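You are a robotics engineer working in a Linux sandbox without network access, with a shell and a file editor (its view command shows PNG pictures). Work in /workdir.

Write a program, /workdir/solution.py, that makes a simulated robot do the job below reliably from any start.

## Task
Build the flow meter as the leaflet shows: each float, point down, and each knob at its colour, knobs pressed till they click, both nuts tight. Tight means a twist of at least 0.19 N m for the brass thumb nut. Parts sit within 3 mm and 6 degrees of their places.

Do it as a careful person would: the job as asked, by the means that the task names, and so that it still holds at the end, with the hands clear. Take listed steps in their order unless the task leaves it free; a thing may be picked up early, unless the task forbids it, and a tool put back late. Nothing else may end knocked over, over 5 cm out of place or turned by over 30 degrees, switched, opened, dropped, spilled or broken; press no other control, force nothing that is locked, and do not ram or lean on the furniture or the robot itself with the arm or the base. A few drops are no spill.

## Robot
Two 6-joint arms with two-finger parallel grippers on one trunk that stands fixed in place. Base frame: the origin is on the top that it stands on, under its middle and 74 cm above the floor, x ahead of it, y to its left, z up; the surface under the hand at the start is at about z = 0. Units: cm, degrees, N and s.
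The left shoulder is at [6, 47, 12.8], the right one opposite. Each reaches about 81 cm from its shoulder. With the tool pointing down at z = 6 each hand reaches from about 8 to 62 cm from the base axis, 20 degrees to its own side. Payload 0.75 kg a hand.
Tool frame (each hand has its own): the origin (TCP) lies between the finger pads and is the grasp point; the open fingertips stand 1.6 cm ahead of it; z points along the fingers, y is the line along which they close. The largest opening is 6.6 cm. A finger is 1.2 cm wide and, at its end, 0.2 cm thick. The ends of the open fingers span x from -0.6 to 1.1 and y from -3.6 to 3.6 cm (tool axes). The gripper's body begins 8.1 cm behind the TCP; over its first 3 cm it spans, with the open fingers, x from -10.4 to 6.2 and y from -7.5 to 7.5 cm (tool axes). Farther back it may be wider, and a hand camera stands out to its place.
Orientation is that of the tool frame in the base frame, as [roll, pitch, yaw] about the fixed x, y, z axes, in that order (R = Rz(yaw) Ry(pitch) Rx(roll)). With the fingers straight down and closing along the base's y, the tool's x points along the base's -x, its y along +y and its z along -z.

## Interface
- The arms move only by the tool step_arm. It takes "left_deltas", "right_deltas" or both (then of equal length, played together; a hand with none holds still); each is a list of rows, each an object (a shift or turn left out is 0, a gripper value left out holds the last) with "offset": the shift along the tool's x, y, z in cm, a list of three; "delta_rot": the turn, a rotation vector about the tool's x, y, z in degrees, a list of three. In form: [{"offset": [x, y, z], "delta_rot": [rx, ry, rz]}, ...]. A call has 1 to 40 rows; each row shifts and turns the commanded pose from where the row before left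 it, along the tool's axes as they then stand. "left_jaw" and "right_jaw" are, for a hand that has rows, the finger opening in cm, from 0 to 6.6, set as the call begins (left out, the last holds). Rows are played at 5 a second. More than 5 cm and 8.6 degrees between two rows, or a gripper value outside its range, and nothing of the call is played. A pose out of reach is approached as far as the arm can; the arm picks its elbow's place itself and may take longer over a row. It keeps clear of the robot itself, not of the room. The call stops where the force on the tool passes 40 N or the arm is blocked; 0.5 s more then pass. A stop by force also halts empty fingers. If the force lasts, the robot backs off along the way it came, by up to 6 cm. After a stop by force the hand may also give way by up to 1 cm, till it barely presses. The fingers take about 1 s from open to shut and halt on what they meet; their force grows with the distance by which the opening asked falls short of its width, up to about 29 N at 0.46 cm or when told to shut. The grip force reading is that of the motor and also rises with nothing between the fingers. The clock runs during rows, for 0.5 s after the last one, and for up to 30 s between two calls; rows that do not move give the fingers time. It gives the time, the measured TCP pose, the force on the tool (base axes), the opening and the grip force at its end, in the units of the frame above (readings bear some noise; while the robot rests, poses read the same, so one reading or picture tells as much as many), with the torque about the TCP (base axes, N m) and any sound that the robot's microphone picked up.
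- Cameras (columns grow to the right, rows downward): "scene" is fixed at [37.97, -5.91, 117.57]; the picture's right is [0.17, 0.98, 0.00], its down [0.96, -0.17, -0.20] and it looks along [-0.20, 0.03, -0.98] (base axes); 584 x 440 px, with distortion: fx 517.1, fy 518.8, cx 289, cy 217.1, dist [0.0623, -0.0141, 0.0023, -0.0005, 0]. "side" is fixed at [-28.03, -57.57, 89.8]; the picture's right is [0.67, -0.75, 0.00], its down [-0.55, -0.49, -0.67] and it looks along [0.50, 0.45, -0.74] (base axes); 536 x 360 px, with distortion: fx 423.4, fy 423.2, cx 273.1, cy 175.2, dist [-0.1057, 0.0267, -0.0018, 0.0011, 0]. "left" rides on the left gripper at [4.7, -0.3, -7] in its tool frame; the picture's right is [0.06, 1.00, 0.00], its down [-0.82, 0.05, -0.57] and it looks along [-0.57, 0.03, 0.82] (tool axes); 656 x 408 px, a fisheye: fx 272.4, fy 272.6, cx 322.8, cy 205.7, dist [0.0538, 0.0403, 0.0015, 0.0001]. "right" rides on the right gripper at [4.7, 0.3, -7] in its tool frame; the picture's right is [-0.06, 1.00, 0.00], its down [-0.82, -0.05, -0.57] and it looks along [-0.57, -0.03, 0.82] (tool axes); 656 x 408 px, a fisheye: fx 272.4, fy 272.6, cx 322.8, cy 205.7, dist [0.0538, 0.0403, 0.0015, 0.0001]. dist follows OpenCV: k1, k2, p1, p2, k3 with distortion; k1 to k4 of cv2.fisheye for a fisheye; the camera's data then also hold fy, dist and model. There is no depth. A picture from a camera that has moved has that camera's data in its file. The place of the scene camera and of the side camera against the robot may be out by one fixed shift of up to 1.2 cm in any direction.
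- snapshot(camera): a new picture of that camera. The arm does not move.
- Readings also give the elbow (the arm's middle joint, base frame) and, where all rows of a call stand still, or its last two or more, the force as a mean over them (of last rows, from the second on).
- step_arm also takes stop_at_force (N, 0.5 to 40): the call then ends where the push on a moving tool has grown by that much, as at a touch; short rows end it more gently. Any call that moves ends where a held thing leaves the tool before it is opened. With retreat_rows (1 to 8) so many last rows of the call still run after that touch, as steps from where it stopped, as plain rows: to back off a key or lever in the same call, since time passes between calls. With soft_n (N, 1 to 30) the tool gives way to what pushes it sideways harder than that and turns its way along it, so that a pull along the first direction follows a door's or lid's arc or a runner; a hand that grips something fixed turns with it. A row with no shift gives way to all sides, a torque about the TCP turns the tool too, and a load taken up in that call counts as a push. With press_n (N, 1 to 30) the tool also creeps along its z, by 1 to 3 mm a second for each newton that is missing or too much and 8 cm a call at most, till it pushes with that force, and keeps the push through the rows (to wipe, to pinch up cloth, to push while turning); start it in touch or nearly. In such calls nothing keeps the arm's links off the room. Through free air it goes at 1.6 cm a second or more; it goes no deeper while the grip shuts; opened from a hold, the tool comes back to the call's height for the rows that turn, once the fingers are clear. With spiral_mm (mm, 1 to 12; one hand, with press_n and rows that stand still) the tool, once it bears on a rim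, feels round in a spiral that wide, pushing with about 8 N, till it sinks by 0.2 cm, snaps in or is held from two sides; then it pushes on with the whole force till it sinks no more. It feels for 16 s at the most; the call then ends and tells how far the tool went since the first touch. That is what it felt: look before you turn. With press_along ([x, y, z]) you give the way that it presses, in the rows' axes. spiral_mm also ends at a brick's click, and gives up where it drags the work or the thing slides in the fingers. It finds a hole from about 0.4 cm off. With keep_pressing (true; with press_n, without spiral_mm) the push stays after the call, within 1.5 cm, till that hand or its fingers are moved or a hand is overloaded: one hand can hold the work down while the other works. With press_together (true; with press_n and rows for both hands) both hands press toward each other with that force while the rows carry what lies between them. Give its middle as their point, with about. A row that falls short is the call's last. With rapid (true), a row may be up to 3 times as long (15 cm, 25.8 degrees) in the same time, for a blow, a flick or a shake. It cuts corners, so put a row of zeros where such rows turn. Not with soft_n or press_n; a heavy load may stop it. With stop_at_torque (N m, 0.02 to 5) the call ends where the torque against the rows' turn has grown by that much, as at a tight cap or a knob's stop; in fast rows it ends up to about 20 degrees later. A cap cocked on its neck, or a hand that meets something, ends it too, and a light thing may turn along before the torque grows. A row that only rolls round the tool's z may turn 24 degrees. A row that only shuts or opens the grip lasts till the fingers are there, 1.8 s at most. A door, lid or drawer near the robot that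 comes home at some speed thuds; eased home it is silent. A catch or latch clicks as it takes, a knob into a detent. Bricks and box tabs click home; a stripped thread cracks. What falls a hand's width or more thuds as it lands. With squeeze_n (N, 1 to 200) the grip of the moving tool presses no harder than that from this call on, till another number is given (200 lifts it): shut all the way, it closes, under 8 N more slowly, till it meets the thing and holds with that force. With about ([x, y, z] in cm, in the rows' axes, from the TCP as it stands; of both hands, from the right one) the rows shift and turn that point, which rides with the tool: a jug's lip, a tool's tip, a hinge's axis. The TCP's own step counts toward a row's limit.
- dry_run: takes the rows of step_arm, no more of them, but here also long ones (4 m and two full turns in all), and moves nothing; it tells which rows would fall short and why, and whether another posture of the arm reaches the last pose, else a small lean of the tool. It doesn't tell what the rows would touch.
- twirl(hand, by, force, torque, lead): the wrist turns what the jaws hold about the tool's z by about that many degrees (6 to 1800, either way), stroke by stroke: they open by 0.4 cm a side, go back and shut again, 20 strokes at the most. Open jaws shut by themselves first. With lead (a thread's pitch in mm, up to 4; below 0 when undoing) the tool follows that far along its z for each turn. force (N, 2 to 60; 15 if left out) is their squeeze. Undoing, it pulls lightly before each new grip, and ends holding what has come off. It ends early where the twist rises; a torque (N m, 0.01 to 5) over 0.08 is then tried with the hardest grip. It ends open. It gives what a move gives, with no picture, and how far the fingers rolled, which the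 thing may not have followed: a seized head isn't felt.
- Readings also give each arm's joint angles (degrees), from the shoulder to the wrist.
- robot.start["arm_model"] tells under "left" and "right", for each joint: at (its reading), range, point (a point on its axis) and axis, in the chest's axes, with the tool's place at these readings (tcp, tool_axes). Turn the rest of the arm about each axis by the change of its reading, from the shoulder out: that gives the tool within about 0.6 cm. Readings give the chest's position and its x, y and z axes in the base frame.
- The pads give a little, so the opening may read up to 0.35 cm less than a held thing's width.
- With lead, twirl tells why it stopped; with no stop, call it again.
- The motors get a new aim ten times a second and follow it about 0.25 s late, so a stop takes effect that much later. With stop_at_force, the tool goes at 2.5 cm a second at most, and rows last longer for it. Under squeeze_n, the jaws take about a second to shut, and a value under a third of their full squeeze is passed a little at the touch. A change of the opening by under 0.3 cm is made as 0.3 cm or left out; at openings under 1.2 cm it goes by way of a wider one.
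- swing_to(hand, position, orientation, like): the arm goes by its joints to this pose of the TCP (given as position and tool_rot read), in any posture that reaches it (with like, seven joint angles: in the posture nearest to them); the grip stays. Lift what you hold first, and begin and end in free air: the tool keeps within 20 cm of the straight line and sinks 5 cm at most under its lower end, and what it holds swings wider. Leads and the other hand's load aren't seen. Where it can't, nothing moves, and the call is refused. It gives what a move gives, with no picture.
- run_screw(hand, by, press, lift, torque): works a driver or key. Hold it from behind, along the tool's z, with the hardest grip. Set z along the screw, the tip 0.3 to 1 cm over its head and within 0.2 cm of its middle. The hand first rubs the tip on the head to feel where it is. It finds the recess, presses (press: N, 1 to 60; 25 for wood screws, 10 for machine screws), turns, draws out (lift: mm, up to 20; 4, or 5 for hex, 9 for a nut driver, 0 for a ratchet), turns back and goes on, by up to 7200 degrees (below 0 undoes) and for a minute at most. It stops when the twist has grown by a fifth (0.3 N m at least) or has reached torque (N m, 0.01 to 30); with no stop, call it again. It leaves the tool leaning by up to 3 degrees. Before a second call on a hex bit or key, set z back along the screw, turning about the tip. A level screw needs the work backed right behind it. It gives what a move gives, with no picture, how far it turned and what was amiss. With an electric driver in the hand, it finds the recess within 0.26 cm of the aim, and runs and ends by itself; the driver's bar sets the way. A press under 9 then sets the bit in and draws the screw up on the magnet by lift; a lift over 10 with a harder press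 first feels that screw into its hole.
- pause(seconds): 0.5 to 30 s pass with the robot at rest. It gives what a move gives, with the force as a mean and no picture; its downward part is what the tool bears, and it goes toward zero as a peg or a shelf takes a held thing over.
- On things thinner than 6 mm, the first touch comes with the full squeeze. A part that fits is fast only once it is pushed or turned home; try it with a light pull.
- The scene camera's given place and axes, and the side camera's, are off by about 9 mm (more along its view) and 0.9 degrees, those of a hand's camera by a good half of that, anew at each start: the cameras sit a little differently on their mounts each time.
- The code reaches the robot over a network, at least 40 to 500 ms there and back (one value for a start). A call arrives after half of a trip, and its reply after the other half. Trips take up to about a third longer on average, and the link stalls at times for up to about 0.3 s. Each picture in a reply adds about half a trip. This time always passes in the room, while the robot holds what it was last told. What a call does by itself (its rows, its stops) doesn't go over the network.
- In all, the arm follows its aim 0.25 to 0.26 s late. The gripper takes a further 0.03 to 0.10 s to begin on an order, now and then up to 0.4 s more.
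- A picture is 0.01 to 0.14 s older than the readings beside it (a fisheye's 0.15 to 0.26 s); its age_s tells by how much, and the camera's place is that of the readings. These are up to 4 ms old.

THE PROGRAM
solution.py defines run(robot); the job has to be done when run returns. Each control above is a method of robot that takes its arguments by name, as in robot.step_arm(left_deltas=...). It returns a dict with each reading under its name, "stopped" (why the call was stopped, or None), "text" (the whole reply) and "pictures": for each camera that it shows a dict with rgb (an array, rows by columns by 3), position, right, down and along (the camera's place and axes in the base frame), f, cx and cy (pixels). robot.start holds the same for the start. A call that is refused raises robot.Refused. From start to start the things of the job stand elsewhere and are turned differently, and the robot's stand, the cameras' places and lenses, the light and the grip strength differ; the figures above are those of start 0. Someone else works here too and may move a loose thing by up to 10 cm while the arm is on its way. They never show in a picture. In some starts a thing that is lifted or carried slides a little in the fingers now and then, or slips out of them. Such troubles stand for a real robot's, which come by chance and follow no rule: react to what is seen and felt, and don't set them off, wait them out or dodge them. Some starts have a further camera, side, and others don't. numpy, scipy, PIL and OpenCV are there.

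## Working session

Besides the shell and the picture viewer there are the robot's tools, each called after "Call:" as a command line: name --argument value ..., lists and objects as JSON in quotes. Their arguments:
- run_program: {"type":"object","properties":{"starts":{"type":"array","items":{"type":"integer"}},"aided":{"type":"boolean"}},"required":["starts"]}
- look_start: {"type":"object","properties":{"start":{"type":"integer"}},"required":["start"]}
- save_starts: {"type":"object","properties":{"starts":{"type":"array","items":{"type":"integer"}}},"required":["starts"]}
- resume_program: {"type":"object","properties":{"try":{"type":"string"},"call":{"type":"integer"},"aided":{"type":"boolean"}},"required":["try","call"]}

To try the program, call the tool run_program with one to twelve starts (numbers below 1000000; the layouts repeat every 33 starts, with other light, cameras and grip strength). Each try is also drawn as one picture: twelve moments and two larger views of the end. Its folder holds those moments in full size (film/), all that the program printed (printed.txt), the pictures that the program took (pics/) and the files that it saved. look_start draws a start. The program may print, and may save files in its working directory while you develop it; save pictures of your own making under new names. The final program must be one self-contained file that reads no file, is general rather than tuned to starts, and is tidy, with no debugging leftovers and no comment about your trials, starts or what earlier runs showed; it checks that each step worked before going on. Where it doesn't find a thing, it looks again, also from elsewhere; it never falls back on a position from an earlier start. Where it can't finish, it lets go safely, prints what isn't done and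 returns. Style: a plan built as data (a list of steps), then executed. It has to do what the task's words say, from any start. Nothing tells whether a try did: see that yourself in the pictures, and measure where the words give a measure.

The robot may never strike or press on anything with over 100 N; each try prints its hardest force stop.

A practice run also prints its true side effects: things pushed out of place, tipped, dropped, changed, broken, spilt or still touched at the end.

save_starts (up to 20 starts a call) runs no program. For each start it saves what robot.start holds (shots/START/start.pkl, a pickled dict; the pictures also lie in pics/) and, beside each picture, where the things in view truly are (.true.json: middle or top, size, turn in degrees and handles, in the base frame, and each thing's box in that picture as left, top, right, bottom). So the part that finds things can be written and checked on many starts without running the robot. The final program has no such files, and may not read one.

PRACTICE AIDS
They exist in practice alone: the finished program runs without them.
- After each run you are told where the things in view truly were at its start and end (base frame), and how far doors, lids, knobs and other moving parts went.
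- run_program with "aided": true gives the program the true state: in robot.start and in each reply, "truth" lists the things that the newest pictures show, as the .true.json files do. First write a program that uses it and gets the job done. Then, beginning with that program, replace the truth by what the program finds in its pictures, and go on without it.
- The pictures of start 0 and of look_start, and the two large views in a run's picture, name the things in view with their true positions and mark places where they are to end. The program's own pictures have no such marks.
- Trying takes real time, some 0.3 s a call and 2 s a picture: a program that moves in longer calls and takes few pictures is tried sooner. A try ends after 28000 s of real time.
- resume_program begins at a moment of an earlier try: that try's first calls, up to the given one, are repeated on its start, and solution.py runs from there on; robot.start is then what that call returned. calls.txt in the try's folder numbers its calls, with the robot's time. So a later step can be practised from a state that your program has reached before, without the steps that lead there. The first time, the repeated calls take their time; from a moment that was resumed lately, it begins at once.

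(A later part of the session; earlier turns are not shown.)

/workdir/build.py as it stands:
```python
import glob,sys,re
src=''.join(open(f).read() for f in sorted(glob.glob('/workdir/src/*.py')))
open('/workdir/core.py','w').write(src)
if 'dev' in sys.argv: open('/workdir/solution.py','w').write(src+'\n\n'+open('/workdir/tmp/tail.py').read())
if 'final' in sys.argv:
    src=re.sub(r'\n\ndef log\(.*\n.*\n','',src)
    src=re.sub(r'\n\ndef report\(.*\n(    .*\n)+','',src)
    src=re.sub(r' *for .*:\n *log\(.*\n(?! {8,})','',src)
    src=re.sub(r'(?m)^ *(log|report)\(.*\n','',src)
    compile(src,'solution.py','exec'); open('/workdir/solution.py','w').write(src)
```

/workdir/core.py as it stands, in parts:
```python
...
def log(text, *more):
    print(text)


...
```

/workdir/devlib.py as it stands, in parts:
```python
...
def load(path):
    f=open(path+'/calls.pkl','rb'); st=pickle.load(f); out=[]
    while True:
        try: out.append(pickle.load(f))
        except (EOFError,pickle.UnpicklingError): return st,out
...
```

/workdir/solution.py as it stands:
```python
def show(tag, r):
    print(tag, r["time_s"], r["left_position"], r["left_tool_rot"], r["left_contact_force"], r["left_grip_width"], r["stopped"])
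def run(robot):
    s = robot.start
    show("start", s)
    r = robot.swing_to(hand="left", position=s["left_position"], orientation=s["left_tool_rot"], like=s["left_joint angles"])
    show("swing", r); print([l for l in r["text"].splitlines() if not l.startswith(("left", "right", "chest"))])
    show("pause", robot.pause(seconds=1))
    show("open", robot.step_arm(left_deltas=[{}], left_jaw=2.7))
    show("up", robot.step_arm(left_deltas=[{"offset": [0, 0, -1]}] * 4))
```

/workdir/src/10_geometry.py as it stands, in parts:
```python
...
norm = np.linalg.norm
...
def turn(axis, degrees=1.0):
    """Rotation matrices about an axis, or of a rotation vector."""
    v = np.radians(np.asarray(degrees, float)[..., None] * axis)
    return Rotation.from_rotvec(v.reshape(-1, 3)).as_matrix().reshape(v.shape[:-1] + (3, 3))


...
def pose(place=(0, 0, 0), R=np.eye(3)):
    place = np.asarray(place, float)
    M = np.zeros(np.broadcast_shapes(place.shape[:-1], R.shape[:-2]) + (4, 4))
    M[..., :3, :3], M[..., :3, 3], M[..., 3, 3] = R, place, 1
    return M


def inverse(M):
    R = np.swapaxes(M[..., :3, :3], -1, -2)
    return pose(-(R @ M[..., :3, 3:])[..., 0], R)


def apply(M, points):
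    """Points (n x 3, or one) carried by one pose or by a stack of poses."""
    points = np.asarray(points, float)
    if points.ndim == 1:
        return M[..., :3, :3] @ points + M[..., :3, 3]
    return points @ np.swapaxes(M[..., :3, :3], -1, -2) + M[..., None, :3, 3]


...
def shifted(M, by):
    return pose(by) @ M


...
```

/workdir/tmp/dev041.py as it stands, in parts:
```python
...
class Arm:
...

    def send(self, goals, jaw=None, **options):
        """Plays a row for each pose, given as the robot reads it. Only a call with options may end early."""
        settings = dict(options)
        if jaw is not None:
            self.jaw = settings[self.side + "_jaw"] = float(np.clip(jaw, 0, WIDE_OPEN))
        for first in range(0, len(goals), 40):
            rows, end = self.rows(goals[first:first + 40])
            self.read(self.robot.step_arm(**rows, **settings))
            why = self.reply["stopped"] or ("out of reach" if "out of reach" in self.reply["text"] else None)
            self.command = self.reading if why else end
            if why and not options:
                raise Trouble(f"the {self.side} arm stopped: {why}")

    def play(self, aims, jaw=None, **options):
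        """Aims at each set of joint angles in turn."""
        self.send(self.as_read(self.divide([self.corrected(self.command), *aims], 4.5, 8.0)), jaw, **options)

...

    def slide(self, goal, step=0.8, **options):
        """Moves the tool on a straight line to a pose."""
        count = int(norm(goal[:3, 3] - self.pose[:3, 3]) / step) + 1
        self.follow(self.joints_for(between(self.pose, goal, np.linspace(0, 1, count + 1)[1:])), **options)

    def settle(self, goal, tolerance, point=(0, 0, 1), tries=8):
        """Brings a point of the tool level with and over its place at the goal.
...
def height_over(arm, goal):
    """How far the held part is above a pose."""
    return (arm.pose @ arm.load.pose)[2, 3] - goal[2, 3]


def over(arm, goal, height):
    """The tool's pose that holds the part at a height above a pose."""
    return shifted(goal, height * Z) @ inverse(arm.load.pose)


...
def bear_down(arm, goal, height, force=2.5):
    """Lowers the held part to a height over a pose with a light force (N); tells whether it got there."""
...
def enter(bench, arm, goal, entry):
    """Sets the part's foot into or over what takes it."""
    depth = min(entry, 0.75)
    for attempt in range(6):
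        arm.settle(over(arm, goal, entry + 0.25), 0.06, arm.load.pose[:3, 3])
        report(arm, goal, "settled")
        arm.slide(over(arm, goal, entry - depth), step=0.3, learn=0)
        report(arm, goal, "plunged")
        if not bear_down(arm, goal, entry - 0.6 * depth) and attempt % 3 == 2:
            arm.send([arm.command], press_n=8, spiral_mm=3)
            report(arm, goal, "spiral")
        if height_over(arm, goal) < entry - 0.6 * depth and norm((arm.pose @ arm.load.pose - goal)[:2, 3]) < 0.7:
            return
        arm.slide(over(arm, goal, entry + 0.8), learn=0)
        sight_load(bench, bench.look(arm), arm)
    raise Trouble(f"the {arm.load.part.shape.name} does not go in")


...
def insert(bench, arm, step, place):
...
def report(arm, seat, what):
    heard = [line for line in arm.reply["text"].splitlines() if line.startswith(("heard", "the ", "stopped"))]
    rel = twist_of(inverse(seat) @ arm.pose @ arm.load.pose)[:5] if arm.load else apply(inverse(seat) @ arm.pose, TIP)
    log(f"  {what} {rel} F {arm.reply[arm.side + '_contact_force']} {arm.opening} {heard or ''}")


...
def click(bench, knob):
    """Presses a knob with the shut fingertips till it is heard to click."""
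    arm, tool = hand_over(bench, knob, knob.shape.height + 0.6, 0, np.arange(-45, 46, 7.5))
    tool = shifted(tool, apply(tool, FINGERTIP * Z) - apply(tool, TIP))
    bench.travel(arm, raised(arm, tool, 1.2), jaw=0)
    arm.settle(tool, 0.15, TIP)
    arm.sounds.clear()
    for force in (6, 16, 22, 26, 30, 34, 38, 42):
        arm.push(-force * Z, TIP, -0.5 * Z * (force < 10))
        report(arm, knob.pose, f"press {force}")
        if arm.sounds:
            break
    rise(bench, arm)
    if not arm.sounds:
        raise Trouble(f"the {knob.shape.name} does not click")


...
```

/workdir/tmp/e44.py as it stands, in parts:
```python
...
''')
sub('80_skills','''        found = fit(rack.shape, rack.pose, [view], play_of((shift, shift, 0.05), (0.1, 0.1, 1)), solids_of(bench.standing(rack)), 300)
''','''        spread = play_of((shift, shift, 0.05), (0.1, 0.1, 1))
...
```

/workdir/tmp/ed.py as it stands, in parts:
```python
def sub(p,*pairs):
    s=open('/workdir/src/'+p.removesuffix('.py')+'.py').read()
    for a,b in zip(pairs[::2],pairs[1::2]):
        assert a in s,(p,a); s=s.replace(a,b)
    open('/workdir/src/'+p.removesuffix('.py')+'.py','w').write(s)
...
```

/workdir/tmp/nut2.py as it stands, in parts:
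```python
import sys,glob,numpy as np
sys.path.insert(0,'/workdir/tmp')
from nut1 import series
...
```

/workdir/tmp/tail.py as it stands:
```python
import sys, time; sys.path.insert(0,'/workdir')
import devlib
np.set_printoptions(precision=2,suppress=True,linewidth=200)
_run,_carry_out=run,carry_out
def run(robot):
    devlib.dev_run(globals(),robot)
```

```bash
cd /workdir && cat tmp/ed.py && python3 - <<'E'
import sys; sys.path.insert(0,'/workdir/tmp')
from ed import *
sub('20_arm','''    def send(self, goals, jaw=None, **options):
        """Plays a row for each pose, given as the robot reads it. Only a call with options may end early."""
        settings = dict(options)
''','''    def send(self, goals, jaw=None):
        """Plays a row for each pose, given as the robot reads it."""
        settings = {}
''')
sub('20_arm','''            if why and not options:
''','''            if why:
''')
sub('20_arm','''    def play(self, aims, jaw=None, **options):''','''    def play(self, aims, jaw=None):''')
sub('20_arm','''4.5, 8.0)), jaw, **options)''','''4.5, 8.0)), jaw)''')
sub('20_arm','''    def slide(self, goal, step=0.8, **options):''','''    def slide(self, goal, step=0.8, learn=0.7):''')
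sub('20_arm','''count + 1)[1:])), **options)''','''count + 1)[1:])), learn=learn)''')
sub('80_skills','''    """Sets the part's foot into or over what takes it."""
    depth = min(entry, 0.75)
    for attempt in range(6):
        arm.settle(over(arm, goal, entry + 0.25), 0.06, arm.load.pose[:3, 3])
        report(arm, goal, "settled")
        arm.slide(over(arm, goal, entry - depth), step=0.3, learn=0)
        report(arm, goal, "plunged")
        if not bear_down(arm, goal, entry - 0.6 * depth) and attempt % 3 == 2:
            arm.send([arm.command], press_n=8, spiral_mm=3)
            report(arm, goal, "spiral")
        if height_over(arm, goal) < entry - 0.6 * depth and norm((arm.pose @ arm.load.pose - goal)[:2, 3]) < 0.7:
            return
''','''    """Sets the part's foot into or over what takes it; after a miss it allows for the hand's drift, and searches round."""
    depth, drift = min(entry, 0.75), np.zeros(3)
    for aside in (0 * X, 0 * X, 0 * X, *(0.1 * turn(Z, np.arange(180, 900, 144)) @ X)):
        aim = shifted(goal, aside - drift)
        arm.settle(over(arm, aim, entry + 0.25), 0.06, arm.load.pose[:3, 3])
        report(arm, goal, "settled")
        arm.slide(over(arm, aim, entry - depth), step=0.3, learn=0)
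        report(arm, goal, "plunged")
        drift += 0.5 * (np.clip((arm.pose @ arm.load.pose - aim)[:3, 3], -0.2, 0.2) * [1, 1, 0] - drift)
        if bear_down(arm, goal, entry - 0.6 * depth) and norm((arm.pose @ arm.load.pose - goal)[:2, 3]) < 0.7:
            return
''')
sub('80_skills','''        if arm.sounds:
            break
''','''        if arm.sounds or apply(inverse(knob.pose) @ arm.pose, TIP)[2] < knob.shape.height - 0.4:
            break
''')
E
grep -n "\.slide(" src/*.py | grep -v "learn=0)\|step=0.[0-9])\|))$" ; grep -n "def turn" -A12 src/10_geometry.py; cat tmp/tb3.py tmp/tb6.py; cat tmp/fake.py
```

```text
def sub(p,*pairs):
    s=open('/workdir/src/'+p.removesuffix('.py')+'.py').read()
    for a,b in zip(pairs[::2],pairs[1::2]):
        assert a in s,(p,a); s=s.replace(a,b)
    open('/workdir/src/'+p.removesuffix('.py')+'.py','w').write(s)
def cut(p,a,b,new):
    s=open('/workdir/src/'+p.removesuffix('.py')+'.py').read(); i=s.index(a); j=s.index(b,i) if b else len(s); open('/workdir/src/'+p.removesuffix('.py')+'.py','w').write(s[:i]+new+s[j:])
38:def turn(axis, degrees=1.0):
39-    """Rotation matrices about an axis, or of a rotation vector."""
40-    v = np.radians(np.asarray(degrees, float)[..., None] * axis)
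41-    return Rotation.from_rotvec(v.reshape(-1, 3)).as_matrix().reshape(v.shape[:-1] + (3, 3))
42-
43-
44:def turn_of(R):
45-    """The rotation vectors of rotation matrices."""
46-    return np.degrees(Rotation.from_matrix(R.reshape(-1, 3, 3)).as_rotvec()).reshape(R.shape[:-1])
47-
48-
49-def pose(place=(0, 0, 0), R=np.eye(3)):
50-    place = np.asarray(place, float)
51-    M = np.zeros(np.broadcast_shapes(place.shape[:-1], R.shape[:-2]) + (4, 4))
52-    M[..., :3, :3], M[..., :3, 3], M[..., 3, 3] = R, place, 1
53-    return M
54-
55-
56-def inverse(M):
from fake import *
D=load_tb(); rows=[]; t=time.time()
for v,m,things in D:
    if v.step>7: continue
    holding=v.opening<2.3 and v.step>=5
    for j,y in enumerate(COLOUR_Y.values()):
        k=5+j
        if v.step==k and not v.last and v.opening<3: continue
        there=v.step>k or (v.step==k and v.last)
        if holding and not there: continue
        seat=m@pose((0,y,TUBE_FOOT)); e=apply(inverse(seat),v.camera[:3,3])
        if norm(e-9*Z)>19 or norm(e[:2])>9: continue
        uv=v.project(apply(seat,[(0,0,1.5),(0,0,9)]))
        if not v.within(uv,15).all(): continue
        hid=solids_of([th for th in things if th.shape is not TUBE and th.state not in('held','missing')])
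        f=fit(TUBE,seat,[v],play_of((.1,.1,.3),1.5),hid,600)
        if not f.count: continue
        ang=np.degrees(np.arctan2(norm(e[:2]),e[2]-4.5)); tw=twist_of(inverse(seat)@f.pose)
        ok=PLAN[k].is_seated(Thing(TUBE,f.pose),Thing(METER,m))
        def lum(r,z): 
            P=apply(seat,ring(0,0,z,r,ANY,24)[:,:3]); vis=~v.behind_fingers(apply(inverse(v.camera),P),.05)
            return np.median(sample(v.blurred,v.project(P)[None])[0].mean(1)[vis]) if vis.sum()>12 else np.nan
        rows.append((there,v.step==k and v.last,ang,f.support,f.count,ok,tw[2],lum(.7,1.5)/lum(1.7,1.5),v.call,int(v.run[:3]),int(v.run.split('start')[1]),j))
R=np.array(rows,float); np.save('tmp/tb3.npy',R); print(len(R),time.time()-t)
for lo,hi in ((0,6),(6,10),(10,14),(14,20),(20,30),(30,60)):
    for nm,sel in (('empty',R[:,0]==0),('tube',R[:,0]==1),('tube/check',R[:,1]==1)):
        s=R[sel&(R[:,2]>=lo)&(R[:,2]<hi)]
        if len(s): print(lo,hi,nm,len(s),'support',np.percentile(s[:,3],[0,5,50,95,100]).round(2),'accepted',((s[:,3]>.3)&(s[:,5]>0)&(s[:,4]>6)).mean().round(2),'lum',np.nanpercentile(s[:,7],[0,5,50,95,100]).round(2))
from fake import *
D=load_tb(); R=np.load('tmp/tb3.npy'); V={(v.call,int(v.run[:3]),int(v.run.split('start')[1])):(v,m) for v,m,t in D}
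o=[]
for row in R:
    v,m=V[tuple(row[8:11].astype(int))]; o.append(socket_is_bare(v,Thing(TUBE,m@pose(PLAN[5+int(row[11])].seat))))
o=np.array(o); acc=(R[:,3]>.3)&(R[:,4]>6)&(R[:,5]>0)&~o
for nm,s in (('empty',R[:,0]==0),('tube',R[:,0]==1),('check',R[:,1]==1)): print(nm,s.sum(),'accepted',acc[s].sum(),'bare',o[s].sum())
print(R[(R[:,0]==0)&acc].round(2))
# views from the pictures of a final-build run (no readings): the mount comes from the fingers
from dv import *
import glob,json,re,types,copy
class FV(View):
    def __init__(s,p,arm,opening):
        d=json.load(open(p[:-4]+'.json')); d['rgb']=np.ascontiguousarray(cv2.imread(p)[:,:,::-1]); s.lens,s.rgb,s.arm,s.opening,s.given=d,d['rgb'],arm,opening,camera_pose(d); s.read_joints=s.known=None; s.path=p
    @property
    def tool(s): return s.given@inverse(s.arm.mount)
    @property
    def camera(s): return s.given
def fake_arm(r,side):
    st,_=load('runs/036_start226') if not hasattr(fake_arm,'st') else (fake_arm.st,0); fake_arm.st=st
    a=Arm(St(st),side); P=sorted([p for p in glob.glob(r+'/pics/*_%s.png'%side) if '000_' not in p],key=lambda p:int(p.split('/')[-1].split('_')[0]))
    V=[FV(p,a,6.6) for p in P[2:10:2]]
    for v in V: v.given=V[0].given
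    a.mount=mount_from_fingers(a,V); return a
def load_tb():
    names={v.name:v for v in shapes_of(core)}
    class U(pickle.Unpickler):
        def persistent_load(s,k): return names[k]
    import devlib; devlib._G.update(vars(core))
    return U(open('tmp/tb.pkl','rb')).load()
```

```bash
cd /workdir && python3 build.py && for s in 362 233 239 357 241 244 237; do echo == $s; awk '/STEP 5/,/STEP 8/' runs/041_start$s/log.txt | grep -i "inject\|seat \|TROUBLE" | head -6 | cut -c1-170; done; echo; python3 - <<'E'
import glob,re,numpy as np
S=[]
for f in sorted(glob.glob('/workdir/runs/03[356]*/log.txt')):
    step=-1; first=True
    for l in open(f):
        t=l[11:]
        if t.startswith('STEP'): step=int(t.split()[1]); first=True
        m=re.match(r'  seat ([\d.]+)/(\d+)',t)
        if m and 5<=step<=7: S.append((float(m.group(1)),float(m.group(2)),first)); first=False
S=np.array(S); print(len(S),S[:,2].sum()); print(np.percentile(S[:,0],[0,2,5,10,25,50,100])); print(np.percentile(S[:,1],[0,2,5,10,25,50,100]))
E
```

```text
== 362
 321   580   seat 0.41/64 [-0.04 -0.05 -0.05 -0.21  0.3   0.  ] | err [ 0.18 -0.14 -0.03] tilt 0/0
 350   627   seat 0.45/70 [ 0.01 -0.03 -0.02 -0.39  0.02  0.  ] | err [ 0.1  -0.17 -0.  ] tilt 0/0
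 362   643 INJECT false pose
 400   695   seat 0.31/41 [ 0.09 -0.02 -0.35 -0.26  0.14 -0.  ] | err [ 0.8  -0.01  1.07] tilt 0/102
== 233
 307   514   seat 0.54/83 [-0.02 -0.03  0.01 -0.22 -0.15 -0.  ] | err [ 0.01 -0.13  0.02] tilt 0/0
 332   545   seat 0.52/79 [ 0.02 -0.03  0.07 -0.64 -0.53 -0.  ] | err [ 0.02 -0.1   0.06] tilt 1/0
 345   560 INJECT false pose
 383   604   seat 0.34/45 [ 0.   -0.06 -0.29  0.9   0.65 -0.  ] | err [-0.29 -0.25  1.31] tilt 1/102
== 239
 306   550   seat 0.44/68 [ 0.03 -0.07  0.01 -0.3  -0.15 -0.  ] | err [ 0.02 -0.07  0.03] tilt 0/0
 337   592   seat 0.43/67 [ 0.04  0.01  0.02 -0.2  -0.2   0.  ] | err [ 0.05 -0.01  0.03] tilt 0/0
 349   608 INJECT false pose
 387   658   seat 0.32/43 [ 0.03 -0.08 -0.26  2.78  0.1   0.  ] | err [0.8  0.99 1.91] tilt 3/90
== 357
 331   609   seat 0.46/72 [ 0.   -0.06  0.   -0.33 -0.14  0.  ] | err [ 0.02 -0.07  0.  ] tilt 0/0
 367   661   seat 0.46/71 [ 0.01 -0.    0.04 -0.11 -0.13  0.  ] | err [ 0.02 -0.04  0.04] tilt 0/0
 380   677 INJECT false pose
 401   710   seat 0.31/37 [ 0.04 -0.01 -0.69 -0.44  1.61  0.  ] | err [ 0.16 -4.6  -0.71] tilt 2/0
 405   721   seat 0.20/30 [-0.02  0.01 -0.25 -0.16 -0.31  0.  ] | err [-0.05 -4.59 -0.28] tilt 0/0
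 408   726   seat 0.08/12 [-0.05  0.   -0.49  0.1  -0.89  0.  ] | err [-0.13 -4.63 -0.51] tilt 1/0
== 241
 312   565   seat 0.45/69 [ 0.01 -0.01  0.   -0.11 -0.23  0.01] | err [0.01 0.01 0.02] tilt 0/0
 326   585 INJECT false pose
 344   612   seat 0.30/40 [-0.03 -0.02 -0.1   0.87 -1.38  0.  ] | err [1.2  0.07 1.99] tilt 2/90
 347   620   seat 0.22/33 [ 0.01  0.03 -0.12 -0.54 -0.3  -0.  ] | err [1.33 0.23 1.98] tilt 1/90
 351   634   seat 0.13/19 [ 0.    0.   -0.1  -0.9   0.67 -0.  ] | err [1.4  0.23 2.  ] tilt 1/90
 354   642   seat 0.18/28 [-0.   -0.02  0.17  0.13 -0.41 -0.  ] | err [1.31 0.13 2.27] tilt 0/90
== 244
 302   542   seat 0.55/85 [ 0.01 -0.06  0.06 -0.4  -0.16 -0.  ] | err [-0.01 -0.05  0.07] tilt 0/0
 316   559 INJECT false pose
 355   607   seat 0.30/36 [ 0.04 -0.04 -0.63  1.84 -0.04 -0.  ] | err [ 0.08 -4.81 -0.66] tilt 2/0
 358   613   seat 0.24/36 [-0.02  0.   -0.27  0.5  -0.82  0.  ] | err [-0.05 -4.66 -0.3 ] tilt 1/0
 361   619   seat 0.18/28 [-0.06 -0.04 -0.54  0.46 -0.88 -0.  ] | err [-0.09 -4.7  -0.57] tilt 1/0
 365   632   seat 0.16/24 [ 0.    0.06 -0.39 -1.46 -0.14 -0.  ] | err [ 0.02 -4.45 -0.42] tilt 1/0
== 237
 374   685 INJECT false pose
 390   709   seat 0.31/37 [-0.    0.02 -0.49 -0.67  0.17 -0.  ] | err [-8.81 -6.78  4.98] tilt 1/90
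 393   718   seat 0.19/29 [ 0.04  0.06  0.1  -0.44  0.51 -0.  ] | err [-8.74 -6.76  5.57] tilt 1/90
 396   723   seat 0.24/36 [-0.01  0.01  0.14 -0.06  0.06  0.  ] | err [-8.82 -6.84  5.61] tilt 0/90
 400   735   seat 0.24/37 [ 0.11 -0.09 -0.04  2.45  1.58  0.  ] | err [-8.58 -7.14  5.43] tilt 3/90
 400   735 TROUBLE tube: the tube is not to be seen in its place

119 107.0
[0.37 0.38 0.4  0.41 0.44 0.49 0.66]
[ 57.   58.   60.9  62.   67.   73.  100. ]
```

```bash
cd /workdir && cat src/45_fit.py && grep -n "TUBE = " -A8 src/40_models.py && grep -n "def postures_round" -B14 -A14 src/65_survey.py
```

```text
# ---------------------------------------------------------------- fitting edges to pictures

@dataclass
class Fit:
    pose: np.ndarray
    information: np.ndarray
    support: float
    count: float

    @property
    def score(self):
        """The share of the edges that were found, less where they are few."""
        return self.support * self.count / (self.count + 10)

    @property
    def evidence(self):
        """The number of edges that were found, less a share of those that were looked for."""
        return self.count * (1 - 0.4 / max(self.support, 1e-6))


UNSEEN = Fit(pose(), np.zeros((6, 6)), 0.0, 0.0)


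def best_of(fits):
    return max(fits, key=lambda found: found.score, default=UNSEEN)


def play_of(shift, turns, frame=pose()):
    """How far a thing may be off along and about the axes of a frame that rides on it, as a 6 x 6 matrix."""
    R = frame[:3, :3]
    carried = np.block([[R, np.radians(np.cross(frame[:3, 3], R.T).T)], [0 * R, R]])
    return carried * np.maximum(np.concatenate([np.broadcast_to(shift, 3), np.broadcast_to(turns, 3)]), 0.005)


def visible_edges(shape, where, view, hiders=None):
    to_camera = inverse(view.camera) @ where
    edges = shape.outline(inverse(to_camera)[:3, 3])
    points = apply(to_camera, edges[:, :3])
    keep = view.within(view.pixels(points)) & (points[:, 2] > 0)
    edges, points = edges[keep], points[keep]
    if view.arm and shape is not FINGERS:
        edges = edges[~view.behind_fingers(points, 0.03)]
    if hiders is not None:
        edges = edges[~hidden(hiders, apply(where, edges[:, :3]), view.camera[:3, 3], 0.05)]
    return edges


def edge_pixels(edges, to_camera, view):
    """The samples' pixels, and the outward normals of their edges in the picture."""
    uv, ahead, out = (view.pixels(apply(to_camera, edges[:, :3] + 0.01 * step))
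                      for step in (0, edges[:, 3:6], edges[:, 6:9]))
    normal = unit(ahead - uv)[:, ::-1] * [-1, 1]
    return uv, normal * np.sign((normal * (out - uv)).sum(1))[:, None]


def contrast(inside_less_outside, paint):
    any_kind = ~paint.any(-1)
    return np.where(any_kind, 0.6 * norm(inside_less_outside, axis=-1), (inside_less_outside * paint).sum(-1))


def find_edges(view, uv, normal, paint, reach):
    """How far along each normal an edge lies, and a weight for its strength."""
    steps = np.arange(-reach - 2, reach + 2.01, 0.25)
    image = view.rgb.astype(np.float32)
    colours = sum(sample(image, (uv + k * normal[:, ::-1] * [-1, 1])[:, None] + steps[:, None] * normal[:, None],
                         cv2.INTER_CUBIC) for k in (-1, 0, 1)) / 3
    slope = contrast(-4 * ndimage.gaussian_filter1d(colours, 2.6, axis=1, order=1, mode="nearest"), paint[:, None])
    before, here, after, steps = slope[:, :-2], slope[:, 1:-1], slope[:, 2:], steps[1:-1]
    peak = (here > before) & (here >= after) & (here > 0) & (np.abs(steps) <= reach)
    best = np.where(peak, np.sqrt(np.abs(here)) * np.exp(-0.5 * (steps / reach)**2), -1).argmax(1)
    a, b, c, found = (values[np.arange(len(uv)), best] for values in (before, here, after, peak))
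    offset = steps[best] + np.where(found, 0.125 * (a - c) / np.minimum(a - 2 * b + c, -1e-9), 0)
    grain = np.sqrt(np.where(paint.any(1), (paint @ view.grain * paint).sum(1), 0.36 * view.grain.trace()))
    return offset, found * np.clip((b - 2 * grain - 0.7) / (3 * grain + 2), 0, 1)


def refine(start, sights, guess, spread, reaches):
    """Moves a pose till its edges lie on those of the pictures.

    Blur makes all edges seem a little farther in or out, which is a seventh unknown.
    """
    where, prior = start, np.diag([0, 0, 0, 0, 0, 0, 60.0])
    prior[:6, :6] = np.linalg.inv(spread @ spread.T)
    for reach in reaches:
        slopes, offsets, strengths = [], [], []
        for view, camera, edges in sights:
            to_camera = inverse(camera) @ where
            uv, normal = edge_pixels(edges, to_camera, view)
            offset, strength = find_edges(view, uv, normal, edges[:, 9:], reach)
            moved = view.pixels(apply(to_camera, edges[:, None, :3] + 1e-3 * np.eye(3))) - uv[:, None]
            slope = 1e3 * (moved * normal[:, None]).sum(-1)
            slopes.append(np.column_stack([slope, np.radians(np.cross(edges[:, :3], slope)), np.ones(len(uv))]))
            offsets.append(offset)
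            strengths.append(strength * view.within(uv))
        J, offset, strength = np.vstack(slopes), np.concatenate(offsets), np.concatenate(strengths)
        astray, step = np.append(twist_of(inverse(guess) @ where), 0), np.zeros(7)
        for width in (0.8, 0.6, 0.45, 0.4, 0.4):
            weight = strength / (1 + ((offset - J @ step) / (width * reach))**2)**2
            information = J.T @ (J * weight[:, None])
            step = np.linalg.solve(information + prior, J.T @ (weight * offset) - prior @ astray)
        where = where @ twist(step[:6])
    agreement = strength / (1 + ((offset - J @ step) / 1.2)**2)**2
    shared = np.outer(information[6, :6], information[6, :6]) / (information[6, 6] + prior[6, 6])
    return Fit(where, information[:6, :6] - shared, agreement.mean(), agreement.sum())


def likely_poses(sights, guess, spread, tries):
    """Poses round the guess, best first, with the share of their edges that have contrast in the pictures."""
    steps = np.random.default_rng(0).normal(0, 1, (tries, 6))
    steps[0] = 0
    poses = guess @ twist(steps @ spread.T)
    scores = np.zeros(tries)
    for view, camera, edges in sights:
        edges = edges[::len(edges) // 90 + 1]
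        normal = edge_pixels(edges, inverse(camera) @ guess, view)[1]
        uv = view.pixels(apply(inverse(camera) @ poses, edges[:, :3]))
        inside, outside = (sample(view.blurred, uv + side * normal).astype(np.float32) for side in (-1.8, 1.8))
        step = np.maximum(contrast(inside - outside, edges[:, 9:]), 0)
        scores += (np.tanh(step / 30) * view.within(uv)).mean(1) / len(sights)
    order = np.argsort(-scores)
    return poses[order], scores[order]


def sights_of(shape, where, views, hiders):
    sights = [(view, view.camera, visible_edges(shape, where, view, hiders)) for view in views]
    return [sight for sight in sights if len(sight[2]) > 3]


def fit(shape, guess, views, spread, hiders=None, tries=0):
    """The pose of a thing, known beforehand within a spread (see play_of)."""
    sights = sights_of(shape, guess, views, hiders)
    if not sights:
        return UNSEEN
    starts = [guess, *likely_poses(sights, guess, spread, tries)[0][:3]] if tries else [guess]
    best = max((refine(start, sights, guess, spread, (5, 3, 2)) for start in starts), key=lambda f: f.count)
    sights = sights_of(shape, best.pose, views, hiders)
    return refine(best.pose, sights, guess, spread, (2.5, 1.6, 1.6)) if sights else UNSEEN
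51:TUBE = turned("tube", [(0, 1), (9, 1)], ANY, "light", [7.6],
52-              [band(2, 1.02, 6), band(4.5, 1.02, 10), band(7, 1.02, 24), ring(0, 0, 9, 0.71, -BRIGHT, 20)],
53-              is_clear=True, clarity=0.48)
54-PLATE = Shape("backing plate", [block(-0.2, 0.2, -7, 7, 0, 9.4)], paint=ANY, tint="light", clarity=0.65,
55-              holds=tuple((0, y, 7.9) for y in (-5.5, -3.6, -2, -1.3, -0.7, 0, 0.7, 1.3, 2, 3.6, 5.5)))
56-BAR = Shape("head bar", [block(-2.2, 2.2, -9.8, 9.8, 0, 1.6)],
57-            np.vstack([ring(0, y, 1.6, 0.54, -BRIGHT, 12) for y in COLOUR_Y.values()]
58-                      + [ring(0, y, 1.6, 0.37, -BRIGHT, 10) for y in (ROD_Y, -ROD_Y)]),
59-            -BRIGHT, "dark", ((0, 0, 1.0),))
14-        bench.travel(arm, overhead(arm, inward, radius, 23, lean) + roll * arm.outward * ROLL, jaw=WIDE_OPEN)
15-        views.append(bench.look(arm))
16-    return views
17-
18-
19-def postures_facing(arm, place, leans, distances):
20-    """Joint angles at which the hand's camera looks past the fingers at a place."""
21-    yaw, lean, far = grid(np.arange(-180, 180, 15.0), leans, distances)
22-    axes = downward(yaw, lean)
23-    ahead = arm.mount[:3, 3] + far[:, None] * [-0.21, 0, 0.98]
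24-    options = arm.joints_for(pose(place - (axes @ ahead[..., None])[..., 0], axes))
25-    return options[arm.leeway(options) > 3]
26-
27-
28:def postures_round(bench, arm, place, count):
29-    """Free postures, as unlike each other as may be, for looking down at a place."""
30-    options = postures_facing(arm, place, np.arange(-20, 41, 10.0), [23.0, 27.0])
31-    options = options[np.abs(options[:, 3]) < 45]
32-    options = options[bench.space(arm, hand_balls(WIDE_OPEN)).clearance(options) > 2]
33-    if not len(options):
34-        return []
35-    scaled = options * [2, 1, 1, 1, 1, 0.4]
36-    chosen = [norm(scaled - np.median(scaled, 0), axis=1).argmin()]
37-    while len(chosen) < count:
38-        chosen.append(norm(scaled[:, None] - scaled[chosen], axis=-1).min(1).argmax())
39-    return sorted(options[chosen], key=lambda q: q[5])
40-
41-
42-def sight_meter(meter, views):
```

```bash
cd /workdir && python3 - <<'E'
import numpy as np
R=np.load('tmp/tb3.npy')
for nm,s in (('empty',R[:,0]==0),('tube',R[:,0]==1),('check',R[:,1]==1)):
    X=R[s]; print(nm,len(X),'support',np.percentile(X[:,3],[0,2,5,25,50,95,99,100]).round(2),'count',np.percentile(X[:,4],[0,2,5,25,50,95,99,100]).round(0))
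    for t in (.3,.34,.35,.36,.38): print('   >',t,((X[:,3]>t)&(X[:,4]>22.5)&(X[:,5]>0)).sum(),end='')
    print()
X=R[(R[:,0]==0)&(R[:,3]>.33)]; print(X.round(2))
X=R[(R[:,1]==1)&(R[:,3]<.39)]; print(X.round(2))
E
cat src/65_survey.py | sed -n 42,140p
```

```text
empty 472 support [0.07 0.12 0.13 0.18 0.23 0.43 0.58 0.79] count [ 2.  4.  5.  8. 13. 36. 49. 78.]
   > 0.3 17   > 0.34 10   > 0.35 9   > 0.36 6   > 0.38 2
tube 285 support [0.37 0.4  0.42 0.45 0.47 0.54 0.57 0.66] count [ 50.  59.  63.  70.  74.  83.  90. 100.]
   > 0.3 284   > 0.34 284   > 0.35 284   > 0.36 284   > 0.38 282
check 95 support [0.37 0.39 0.42 0.45 0.49 0.56 0.58 0.66] count [ 57.  61.  64.  70.  75.  86.  89. 100.]
   > 0.3 95   > 0.34 95   > 0.35 95   > 0.36 95   > 0.38 93
[[ 0.000e+00  0.000e+00  4.404e+01  3.900e-01  1.103e+01  1.000e+00
  -4.100e-01  1.800e-01  2.150e+02  3.300e+01  6.900e+01  2.000e+00]
 [ 0.000e+00  0.000e+00  4.867e+01  4.500e-01  1.001e+01  1.000e+00
  -3.500e-01  1.600e-01  2.180e+02  3.300e+01  6.900e+01  2.000e+00]
 [ 0.000e+00  0.000e+00  4.980e+01  3.800e-01  4.180e+00  1.000e+00
  -4.000e-01        nan  2.310e+02  3.300e+01  6.900e+01  2.000e+00]
 [ 0.000e+00  0.000e+00  2.284e+01  3.600e-01  2.195e+01  1.000e+00
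   8.000e-02  2.200e-01  2.990e+02  3.300e+01  6.900e+01  2.000e+00]
 [ 0.000e+00  0.000e+00  5.115e+01  3.900e-01  4.260e+00  1.000e+00
  -3.500e-01        nan  2.120e+02  3.300e+01  7.400e+01  2.000e+00]
 [ 0.000e+00  0.000e+00  4.835e+01  3.700e-01  5.610e+00  1.000e+00
  -3.100e-01  1.600e-01  2.260e+02  3.300e+01  7.400e+01  2.000e+00]
 [ 0.000e+00  0.000e+00  2.368e+01  3.900e-01  1.665e+01  1.000e+00
   3.000e-02  2.000e-01  3.030e+02  3.300e+01  7.400e+01  2.000e+00]
 [ 0.000e+00  0.000e+00  4.559e+01  3.900e-01  4.250e+00  1.000e+00
  -3.100e-01        nan  2.900e+02  3.300e+01  7.500e+01  2.000e+00]
 [ 0.000e+00  0.000e+00  4.513e+01  4.100e-01  7.840e+00  1.000e+00
  -3.400e-01        nan  2.470e+02  3.300e+01  7.800e+01  0.000e+00]
 [ 0.000e+00  0.000e+00  7.350e+00  3.300e-01  4.758e+01  1.000e+00
  -3.700e-01  2.800e-01  2.720e+02  3.300e+01  7.800e+01  2.000e+00]
 [ 0.000e+00  0.000e+00  8.120e+00  3.700e-01  6.027e+01  1.000e+00
  -5.200e-01  2.900e-01  2.980e+02  3.300e+01  7.800e+01  2.000e+00]
 [ 0.000e+00  0.000e+00  3.027e+01  5.700e-01  6.820e+00  1.000e+00
  -0.000e+00        nan  4.050e+02  3.300e+01  7.800e+01  1.000e+00]
 [ 0.000e+00  0.000e+00  3.748e+01  3.400e-01  9.220e+00  1.000e+00
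   5.000e-02  2.000e-01  1.360e+02  3.300e+01  8.300e+01  0.000e+00]
 [ 0.000e+00  0.000e+00  3.537e+01  3.800e-01  1.132e+01  1.000e+00
   1.300e-01  1.600e-01  1.780e+02  3.300e+01  8.300e+01  1.000e+00]
 [ 0.000e+00  0.000e+00  4.189e+01  3.800e-01  8.400e+00  1.000e+00
  -2.300e-01  1.500e-01  2.030e+02  3.300e+01  8.300e+01  2.000e+00]
 [ 0.000e+00  0.000e+00  4.736e+01  4.500e-01  3.140e+00  1.000e+00
   1.000e-02        nan  2.150e+02  3.300e+01  8.300e+01  2.000e+00]
 [ 0.000e+00  0.000e+00  4.462e+01  5.000e-01  5.010e+00  1.000e+00
   1.000e-02        nan  2.260e+02  3.300e+01  8.300e+01  2.000e+00]
 [ 0.000e+00  0.000e+00  4.203e+01  3.400e-01  9.200e+00  1.000e+00
  -3.100e-01  1.500e-01  2.010e+02  3.300e+01  8.400e+01  2.000e+00]
 [ 0.000e+00  0.000e+00  4.571e+01  3.500e-01  8.470e+00  1.000e+00
  -2.900e-01  1.500e-01  2.040e+02  3.300e+01  8.400e+01  2.000e+00]
 [ 0.000e+00  0.000e+00  4.474e+01  4.500e-01  7.710e+00  1.000e+00
  -2.300e-01        nan  2.200e+02  3.300e+01  8.400e+01  2.000e+00]
 [ 0.000e+00  0.000e+00  3.230e+01  4.600e-01  6.490e+00  1.000e+00
   6.000e-02        nan  1.220e+02  3.300e+01  9.500e+01  0.000e+00]
 [ 0.000e+00  0.000e+00  3.481e+01  7.700e-01  6.170e+00  1.000e+00
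  -2.000e-02        nan  1.250e+02  3.300e+01  9.500e+01  0.000e+00]
 [ 0.000e+00  0.000e+00  4.482e+01  4.100e-01  4.110e+00  1.000e+00
  -8.000e-02        nan  1.720e+02  3.300e+01  9.500e+01  0.000e+00]
 [ 0.000e+00  0.000e+00  4.092e+01  3.600e-01  1.017e+01  1.000e+00
  -2.300e-01  1.800e-01  1.790e+02  3.300e+01  9.600e+01  1.000e+00]
 [ 0.000e+00  0.000e+00  5.044e+01  4.200e-01  5.950e+00  1.000e+00
  -9.000e-02  1.600e-01  2.060e+02  3.300e+01  9.600e+01  2.000e+00]
 [ 0.000e+00  0.000e+00  5.164e+01  5.300e-01  2.630e+00  1.000e+00
  -1.900e-01        nan  2.140e+02  3.300e+01  9.600e+01  2.000e+00]
 [ 0.000e+00  0.000e+00  3.837e+01  3.400e-01  9.070e+00  1.000e+00
  -3.100e-01  2.200e-01  1.350e+02  3.500e+01  1.680e+02  0.000e+00]
 [ 0.000e+00  0.000e+00  2.609e+01  3.500e-01  2.904e+01  1.000e+00
  -2.800e-01  1.900e-01  3.730e+02  3.500e+01  1.680e+02  2.000e+00]
 [ 0.000e+00  0.000e+00  4.523e+01  4.200e-01  8.860e+00  1.000e+00
  -3.200e-01        nan  2.110e+02  3.500e+01  1.740e+02  2.000e+00]
 [ 0.000e+00  0.000e+00  4.540e+01  3.900e-01  4.680e+00  1.000e+00
  -3.300e-01        nan  2.190e+02  3.500e+01  1.740e+02  2.000e+00]
 [ 0.000e+00  0.000e+00  3.226e+01  3.900e-01  5.470e+00  1.000e+00
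  -2.800e-01        nan  3.260e+02  3.500e+01  1.740e+02  1.000e+00]
 [ 0.000e+00  0.000e+00  4.211e+01  3.400e-01  1.215e+01  1.000e+00
  -1.300e-01  1.800e-01  1.980e+02  3.500e+01  1.870e+02  0.000e+00]
 [ 0.000e+00  0.000e+00  3.227e+01  4.300e-01  2.269e+01  1.000e+00
   5.000e-02        nan  4.130e+02  3.500e+01  1.870e+02  1.000e+00]
 [ 0.000e+00  0.000e+00  3.934e+01  3.300e-01  9.660e+00  1.000e+00
  -7.000e-02  1.800e-01  2.890e+02  3.500e+01  1.880e+02  2.000e+00]
 [ 0.000e+00  0.000e+00  7.710e+00  5.900e-01  7.772e+01  0.000e+00
  -1.100e-01  2.000e-01  3.140e+02  3.500e+01  1.880e+02  0.000e+00]
 [ 0.000e+00  0.000e+00  1.096e+01  3.800e-01  5.983e+01  0.000e+00
  -9.000e-02  2.200e-01  3.270e+02  3.500e+01  1.880e+02  0.000e+00]
 [ 0.000e+00  0.000e+00  4.277e+01  5.300e-01  6.340e+00  1.000e+00
  -2.000e-01        nan  2.180e+02  3.500e+01  1.900e+02  2.000e+00]
 [ 0.000e+00  0.000e+00  3.123e+01  3.900e-01  4.280e+00  1.000e+00
  -2.100e-01        nan  3.200e+02  3.500e+01  1.900e+02  1.000e+00]
 [ 0.000e+00  0.000e+00  4.381e+01  3.700e-01  3.670e+00  1.000e+00
  -3.400e-01        nan  2.170e+02  3.500e+01  1.930e+02  2.000e+00]
 [ 0.000e+00  0.000e+00  4.198e+01  3.900e-01  4.690e+00  1.000e+00
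  -2.200e-01        nan  2.270e+02  3.500e+01  1.930e+02  2.000e+00]
 [ 0.000e+00  0.000e+00  3.690e+01  4.100e-01  8.530e+00  1.000e+00
  -2.200e-01        nan  2.440e+02  3.500e+01  1.930e+02  2.000e+00]
 [ 0.000e+00  0.000e+00  4.632e+01  3.700e-01  5.540e+00  1.000e+00
  -2.500e-01        nan  1.910e+02  3.500e+01  1.940e+02  2.000e+00]
 [ 0.000e+00  0.000e+00  4.550e+01  4.500e-01  6.240e+00  1.000e+00
  -2.600e-01        nan  2.030e+02  3.500e+01  1.940e+02  2.000e+00]
 [ 0.000e+00  0.000e+00  3.184e+01  4.100e-01  6.540e+00  1.000e+00
  -2.300e-01        nan  3.040e+02  3.500e+01  1.940e+02  1.000e+00]
 [ 0.000e+00  0.000e+00  3.181e+01  5.700e-01  7.990e+00  1.000e+00
  -2.300e-01        nan  3.330e+02  3.500e+01  1.940e+02  2.000e+00]
 [ 0.000e+00  0.000e+00  2.437e+01  3.500e-01  2.908e+01  1.000e+00
  -2.500e-01  2.100e-01  3.260e+02  3.500e+01  1.950e+02  2.000e+00]
 [ 0.000e+00  0.000e+00  3.057e+01  3.700e-01  7.500e+00  1.000e+00
  -2.100e-01        nan  3.420e+02  3.500e+01  1.960e+02  1.000e+00]
 [ 0.000e+00  0.000e+00  4.837e+01  3.400e-01  4.440e+00  1.000e+00
  -3.600e-01        nan  1.780e+02  3.500e+01  1.970e+02  0.000e+00]
 [ 0.000e+00  0.000e+00  4.315e+01  4.500e-01  7.260e+00  1.000e+00
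  -3.000e-02        nan  2.030e+02  3.500e+01  1.970e+02  2.000e+00]
 [ 0.000e+00  0.000e+00  4.296e+01  4.900e-01  4.450e+00  1.000e+00
  -2.300e-01        nan  2.120e+02  3.500e+01  1.970e+02  2.000e+00]
 [ 0.000e+00  0.000e+00  3.074e+01  6.100e-01  1.773e+01  1.000e+00
   7.000e-02        nan  3.080e+02  3.500e+01  1.970e+02  1.000e+00]
 [ 0.000e+00  0.000e+00  4.100e+01  3.400e-01  1.042e+01  1.000e+00
  -3.000e-02  1.700e-01  1.970e+02  3.600e+01  2.010e+02  1.000e+00]
 [ 0.000e+00  0.000e+00  4.400e+01  3.500e-01  6.220e+00  1.000e+00
  -3.200e-01        nan  2.420e+02  3.600e+01  2.010e+02  2.000e+00]
 [ 0.000e+00  0.000e+00  4.532e+01  3.800e-01  6.530e+00  1.000e+00
  -6.100e-01        nan  2.560e+02  3.600e+01  2.010e+02  2.000e+00]
 [ 0.000e+00  0.000e+00  4.577e+01  3.700e-01  3.290e+00  1.000e+00
  -7.000e-02        nan  2.690e+02  3.600e+01  2.010e+02  2.000e+00]
 [ 0.000e+00  0.000e+00  4.148e+01  4.100e-01  7.430e+00  1.000e+00
   1.000e-02  1.800e-01  2.840e+02  3.600e+01  2.010e+02  2.000e+00]
 [ 0.000e+00  0.000e+00  4.969e+01  4.300e-01  1.042e+01  1.000e+00
  -3.100e-01  1.400e-01  2.180e+02  3.600e+01  2.040e+02  2.000e+00]
 [ 0.000e+00  0.000e+00  9.520e+00  3.700e-01  3.996e+01  1.000e+00
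  -5.000e-02  2.400e-01  2.880e+02  3.600e+01  2.060e+02  2.000e+00]
 [ 0.000e+00  0.000e+00  1.285e+01  3.600e-01  3.969e+01  1.000e+00
  -5.300e-01  2.200e-01  3.300e+02  3.600e+01  2.060e+02  2.000e+00]
 [ 0.000e+00  0.000e+00  2.391e+01  3.500e-01  3.117e+01  1.000e+00
  -2.300e-01  1.900e-01  2.850e+02  3.600e+01  2.110e+02  2.000e+00]
 [ 0.000e+00  0.000e+00  3.985e+01  4.900e-01  2.950e+00  1.000e+00
  -1.200e-01        nan  2.060e+02  3.600e+01  2.170e+02  2.000e+00]
 [ 0.000e+00  0.000e+00  4.756e+01  3.900e-01  6.200e+00  1.000e+00
  -3.100e-01        nan  2.090e+02  3.600e+01  2.200e+02  2.000e+00]
 [ 0.000e+00  0.000e+00  4.406e+01  3.500e-01  7.430e+00  1.000e+00
  -3.100e-01  1.400e-01  2.440e+02  3.600e+01  2.200e+02  2.000e+00]
 [ 0.000e+00  0.000e+00  2.434e+01  3.900e-01  3.632e+01  1.000e+00
  -3.100e-01  1.800e-01  3.120e+02  3.600e+01  2.200e+02  2.000e+00]
 [ 0.000e+00  0.000e+00  5.061e+01  4.400e-01  1.001e+01  1.000e+00
  -3.600e-01  2.000e-01  1.570e+02  3.600e+01  2.210e+02  1.000e+00]
 [ 0.000e+00  0.000e+00  5.518e+01  4.200e-01  4.630e+00  1.000e+00
  -3.600e-01        nan  1.600e+02  3.600e+01  2.210e+02  1.000e+00]
 [ 0.000e+00  0.000e+00  5.363e+01  3.300e-01  1.980e+00  1.000e+00
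  -2.000e-02        nan  1.730e+02  3.600e+01  2.210e+02  1.000e+00]
 [ 0.000e+00  0.000e+00  1.049e+01  4.300e-01  6.656e+01  0.000e+00
  -3.800e-01  2.400e-01  2.500e+02  3.600e+01  2.210e+02  0.000e+00]
 [ 0.000e+00  0.000e+00  2.253e+01  3.600e-01  2.444e+01  1.000e+00
  -2.900e-01  2.000e-01  2.770e+02  3.600e+01  2.210e+02  2.000e+00]
 [ 0.000e+00  0.000e+00  4.554e+01  3.400e-01  6.440e+00  1.000e+00
  -3.000e-02  1.600e-01  1.570e+02  3.600e+01  2.270e+02  0.000e+00]
 [ 0.000e+00  0.000e+00  4.575e+01  4.000e-01  3.640e+00  1.000e+00
  -3.000e-02        nan  1.650e+02  3.600e+01  2.270e+02  0.000e+00]
 [ 0.000e+00  0.000e+00  7.570e+00  3.700e-01  4.832e+01  1.000e+00
  -2.400e-01  2.200e-01  2.960e+02  3.600e+01  2.270e+02  2.000e+00]
 [ 0.000e+00  0.000e+00  2.927e+01  7.900e-01  2.222e+01  1.000e+00
   1.200e-01        nan  3.240e+02  3.600e+01  2.270e+02  1.000e+00]
 [ 0.000e+00  0.000e+00  2.924e+01  7.100e-01  7.760e+00  1.000e+00
   3.000e-02        nan  3.520e+02  3.600e+01  2.270e+02  2.000e+00]
 [ 0.000e+00  0.000e+00  4.314e+01  4.600e-01  6.900e+00  1.000e+00
  -3.000e-01        nan  2.160e+02  3.600e+01  2.280e+02  2.000e+00]
 [ 0.000e+00  0.000e+00  4.818e+01  3.400e-01  3.710e+00  1.000e+00
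  -3.600e-01        nan  2.190e+02  3.600e+01  2.280e+02  2.000e+00]
 [ 0.000e+00  0.000e+00  4.332e+01  5.300e-01  6.360e+00  1.000e+00
  -3.100e-01        nan  2.360e+02  3.600e+01  2.280e+02  2.000e+00]
 [ 0.000e+00  0.000e+00  3.120e+01  3.700e-01  1.173e+01  0.000e+00
  -4.000e-02        nan  3.730e+02  3.600e+01  2.280e+02  2.000e+00]
 [ 0.000e+00  0.000e+00  4.870e+01  4.200e-01  4.600e+00  1.000e+00
  -9.000e-02        nan  1.720e+02  3.600e+01  2.300e+02  0.000e+00]]
[[1.000e+00 1.000e+00 1.565e+01 3.700e-01 5.846e+01 1.000e+00 1.000e-02
  6.900e-01 3.210e+02 3.600e+01 2.110e+02 0.000e+00]
 [1.000e+00 1.000e+00 1.499e+01 3.700e-01 5.741e+01 1.000e+00 0.000e+00
  7.000e-01 3.490e+02 3.600e+01 2.110e+02 1.000e+00]]
def sight_meter(meter, views):
    """Sightings of the meter in those of the views that show it; the best sets its pose."""
    fits = [(fit(METER, Map([view]).meter(), [view], play_of((0.4, 0.4, 1.2), 2.5), tries=1000), view) for view in views]
    fits = [(found, view) for found, view in fits if found.support > 0.65 and found.count > 80]
    if fits:
        best = max((found for found, _ in fits), key=lambda found: found.count).pose
        meter.pose = flat(*best[:2, 3], 0, yaw_of(best))
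    return [sighting(view, meter, found) for found, view in fits]


def find_slab(survey, shape, tint):
    """A rack or the bar, or None."""
    spread = play_of((0.6, 0.6, 0.3), (1, 1, 3))
    best = best_of(fit(shape, guess, nearest_views(survey.views, guess[:3, 3], 1), spread, tries=600)
                   for guess in survey.slab(shape, tint))
    return Thing(shape, flat(*best.pose[:2, 3], 0, yaw_of(best.pose))) if best.support > 0.55 else None


def contents(rack):
    return [Thing(shape, rack.pose @ where, "racked") for shape, where in RACKED[rack.shape]]


def explore(bench, attempt):
    """Looks at the whole table, calibrates the arms, and finds the things."""
    for arm in sorted(bench.arms, key=lambda arm: -abs(arm.pose[1, 3])):
        bench.park(arm)
    meter, views, sightings = Thing(METER, None), [], []
    for arm in bench.arms:
        swept = sweep(bench, arm, unlike=attempt > 0)
        arm.seen_mount = mount_from_fingers(arm, swept[2::2])
        sightings += sight_meter(meter, swept[6:])
        if meter.pose is None:
            raise Trouble("the meter's base is not to be seen")
        views += swept
        for q in postures_round(bench, arm, apply(meter.pose, (-1.5, 0, DECK)), 6):
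            bench.travel(arm, q)
            views.append(bench.look(arm))
            sightings += sight_meter(meter, views[-1:])
        bench.park(arm)
    calibrate(bench.arms, sightings)

    survey = Map(views)
    leaflet = Thing(LEAFLET, survey.leaflet())
    survey.leave_out([Thing(METER_BLOCKS, meter.pose), leaflet])
    racks = [find_slab(survey, shape, "light") for shape in RACKED]
    if None in racks:
        raise Trouble("a rack is not to be seen")
    for rack in racks:
        for view in nearest_views(views, rack.middle, 8):
            found = fit(rack.shape, rack.pose, [view], play_of(0.4, 1.5), solids_of([meter, *contents(rack)]), 400)
            if found.support > 0.65 and found.count > 25:
                sightings.append(sighting(view, rack, found))
    calibrate(bench.arms, sightings)

    bench.meter = meter
    missing = [Thing(shape, pose(), "missing") for shape in (BAR, *LOOSE)]
    bench.things = [meter, leaflet, *racks, *contents(racks[0]), *contents(racks[1]), *missing]
    take_stock(bench, survey, [])


def look_again(bench, attempt, seats):
    """Looks at the whole table anew, for things that have been moved or have fallen."""
    views = []
    for arm in bench.arms:
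        bench.park(bench.other(arm))
        views += sweep(bench, arm, unlike=attempt > 1)
    survey = Map(views)
    survey.leave_out([Thing(METER_BLOCKS, bench.meter.pose), *(thing for thing in bench.things if thing.shape is LEAFLET)])
    for rack in (thing for thing in bench.things if thing.shape in RACKED):
        found = find_slab(survey, rack.shape, "light")
        if found and norm(twist_of(inverse(rack.pose) @ found.pose) / [0.5, 0.5, 0.5, 3, 3, 3]) > 1:
            move_rack(bench, rack, found.pose)
    take_stock(bench, survey, seats)


def take_stock(bench, survey, seats):
    """Finds the parts that are not known to be in a rack or in the meter; seats pairs shapes with poses to try."""
    sought = [part for part in bench.things if part.state in ("loose", "missing")]
    for part in sought:
        part.state = "missing"
    survey.leave_out([*bench.fixed[2:], *(thing for thing in bench.standing(bench.meter) if thing.shape not in RACKED)])
    for bar in (part for part in sought if part.shape is BAR):
        found = find_slab(survey, BAR, "dark")
        if found:
            bar.pose, bar.state = found.pose, "loose"
            survey.leave_out([bar])
    racked = [thing for rack in bench.things if rack.shape in RACKED for thing in contents(rack)]
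    for found in Finder(survey, [part for part in sought if part.shape is not BAR], bench.standing(), seats).find():
        part = next(part for part in sought if part.shape is found.shape and part.state == "missing")
        is_racked = any(thing.shape is found.shape and norm(thing.middle - found.middle) < 0.5 for thing in racked)
        part.pose, part.state = found.pose, "racked" if is_racked else "loose"
    for part in sought:
        log(f"stock {part.shape.name} {part.state} {part.middle} tilt {tilt_of(part.pose):.0f}", part, part.pose)
```

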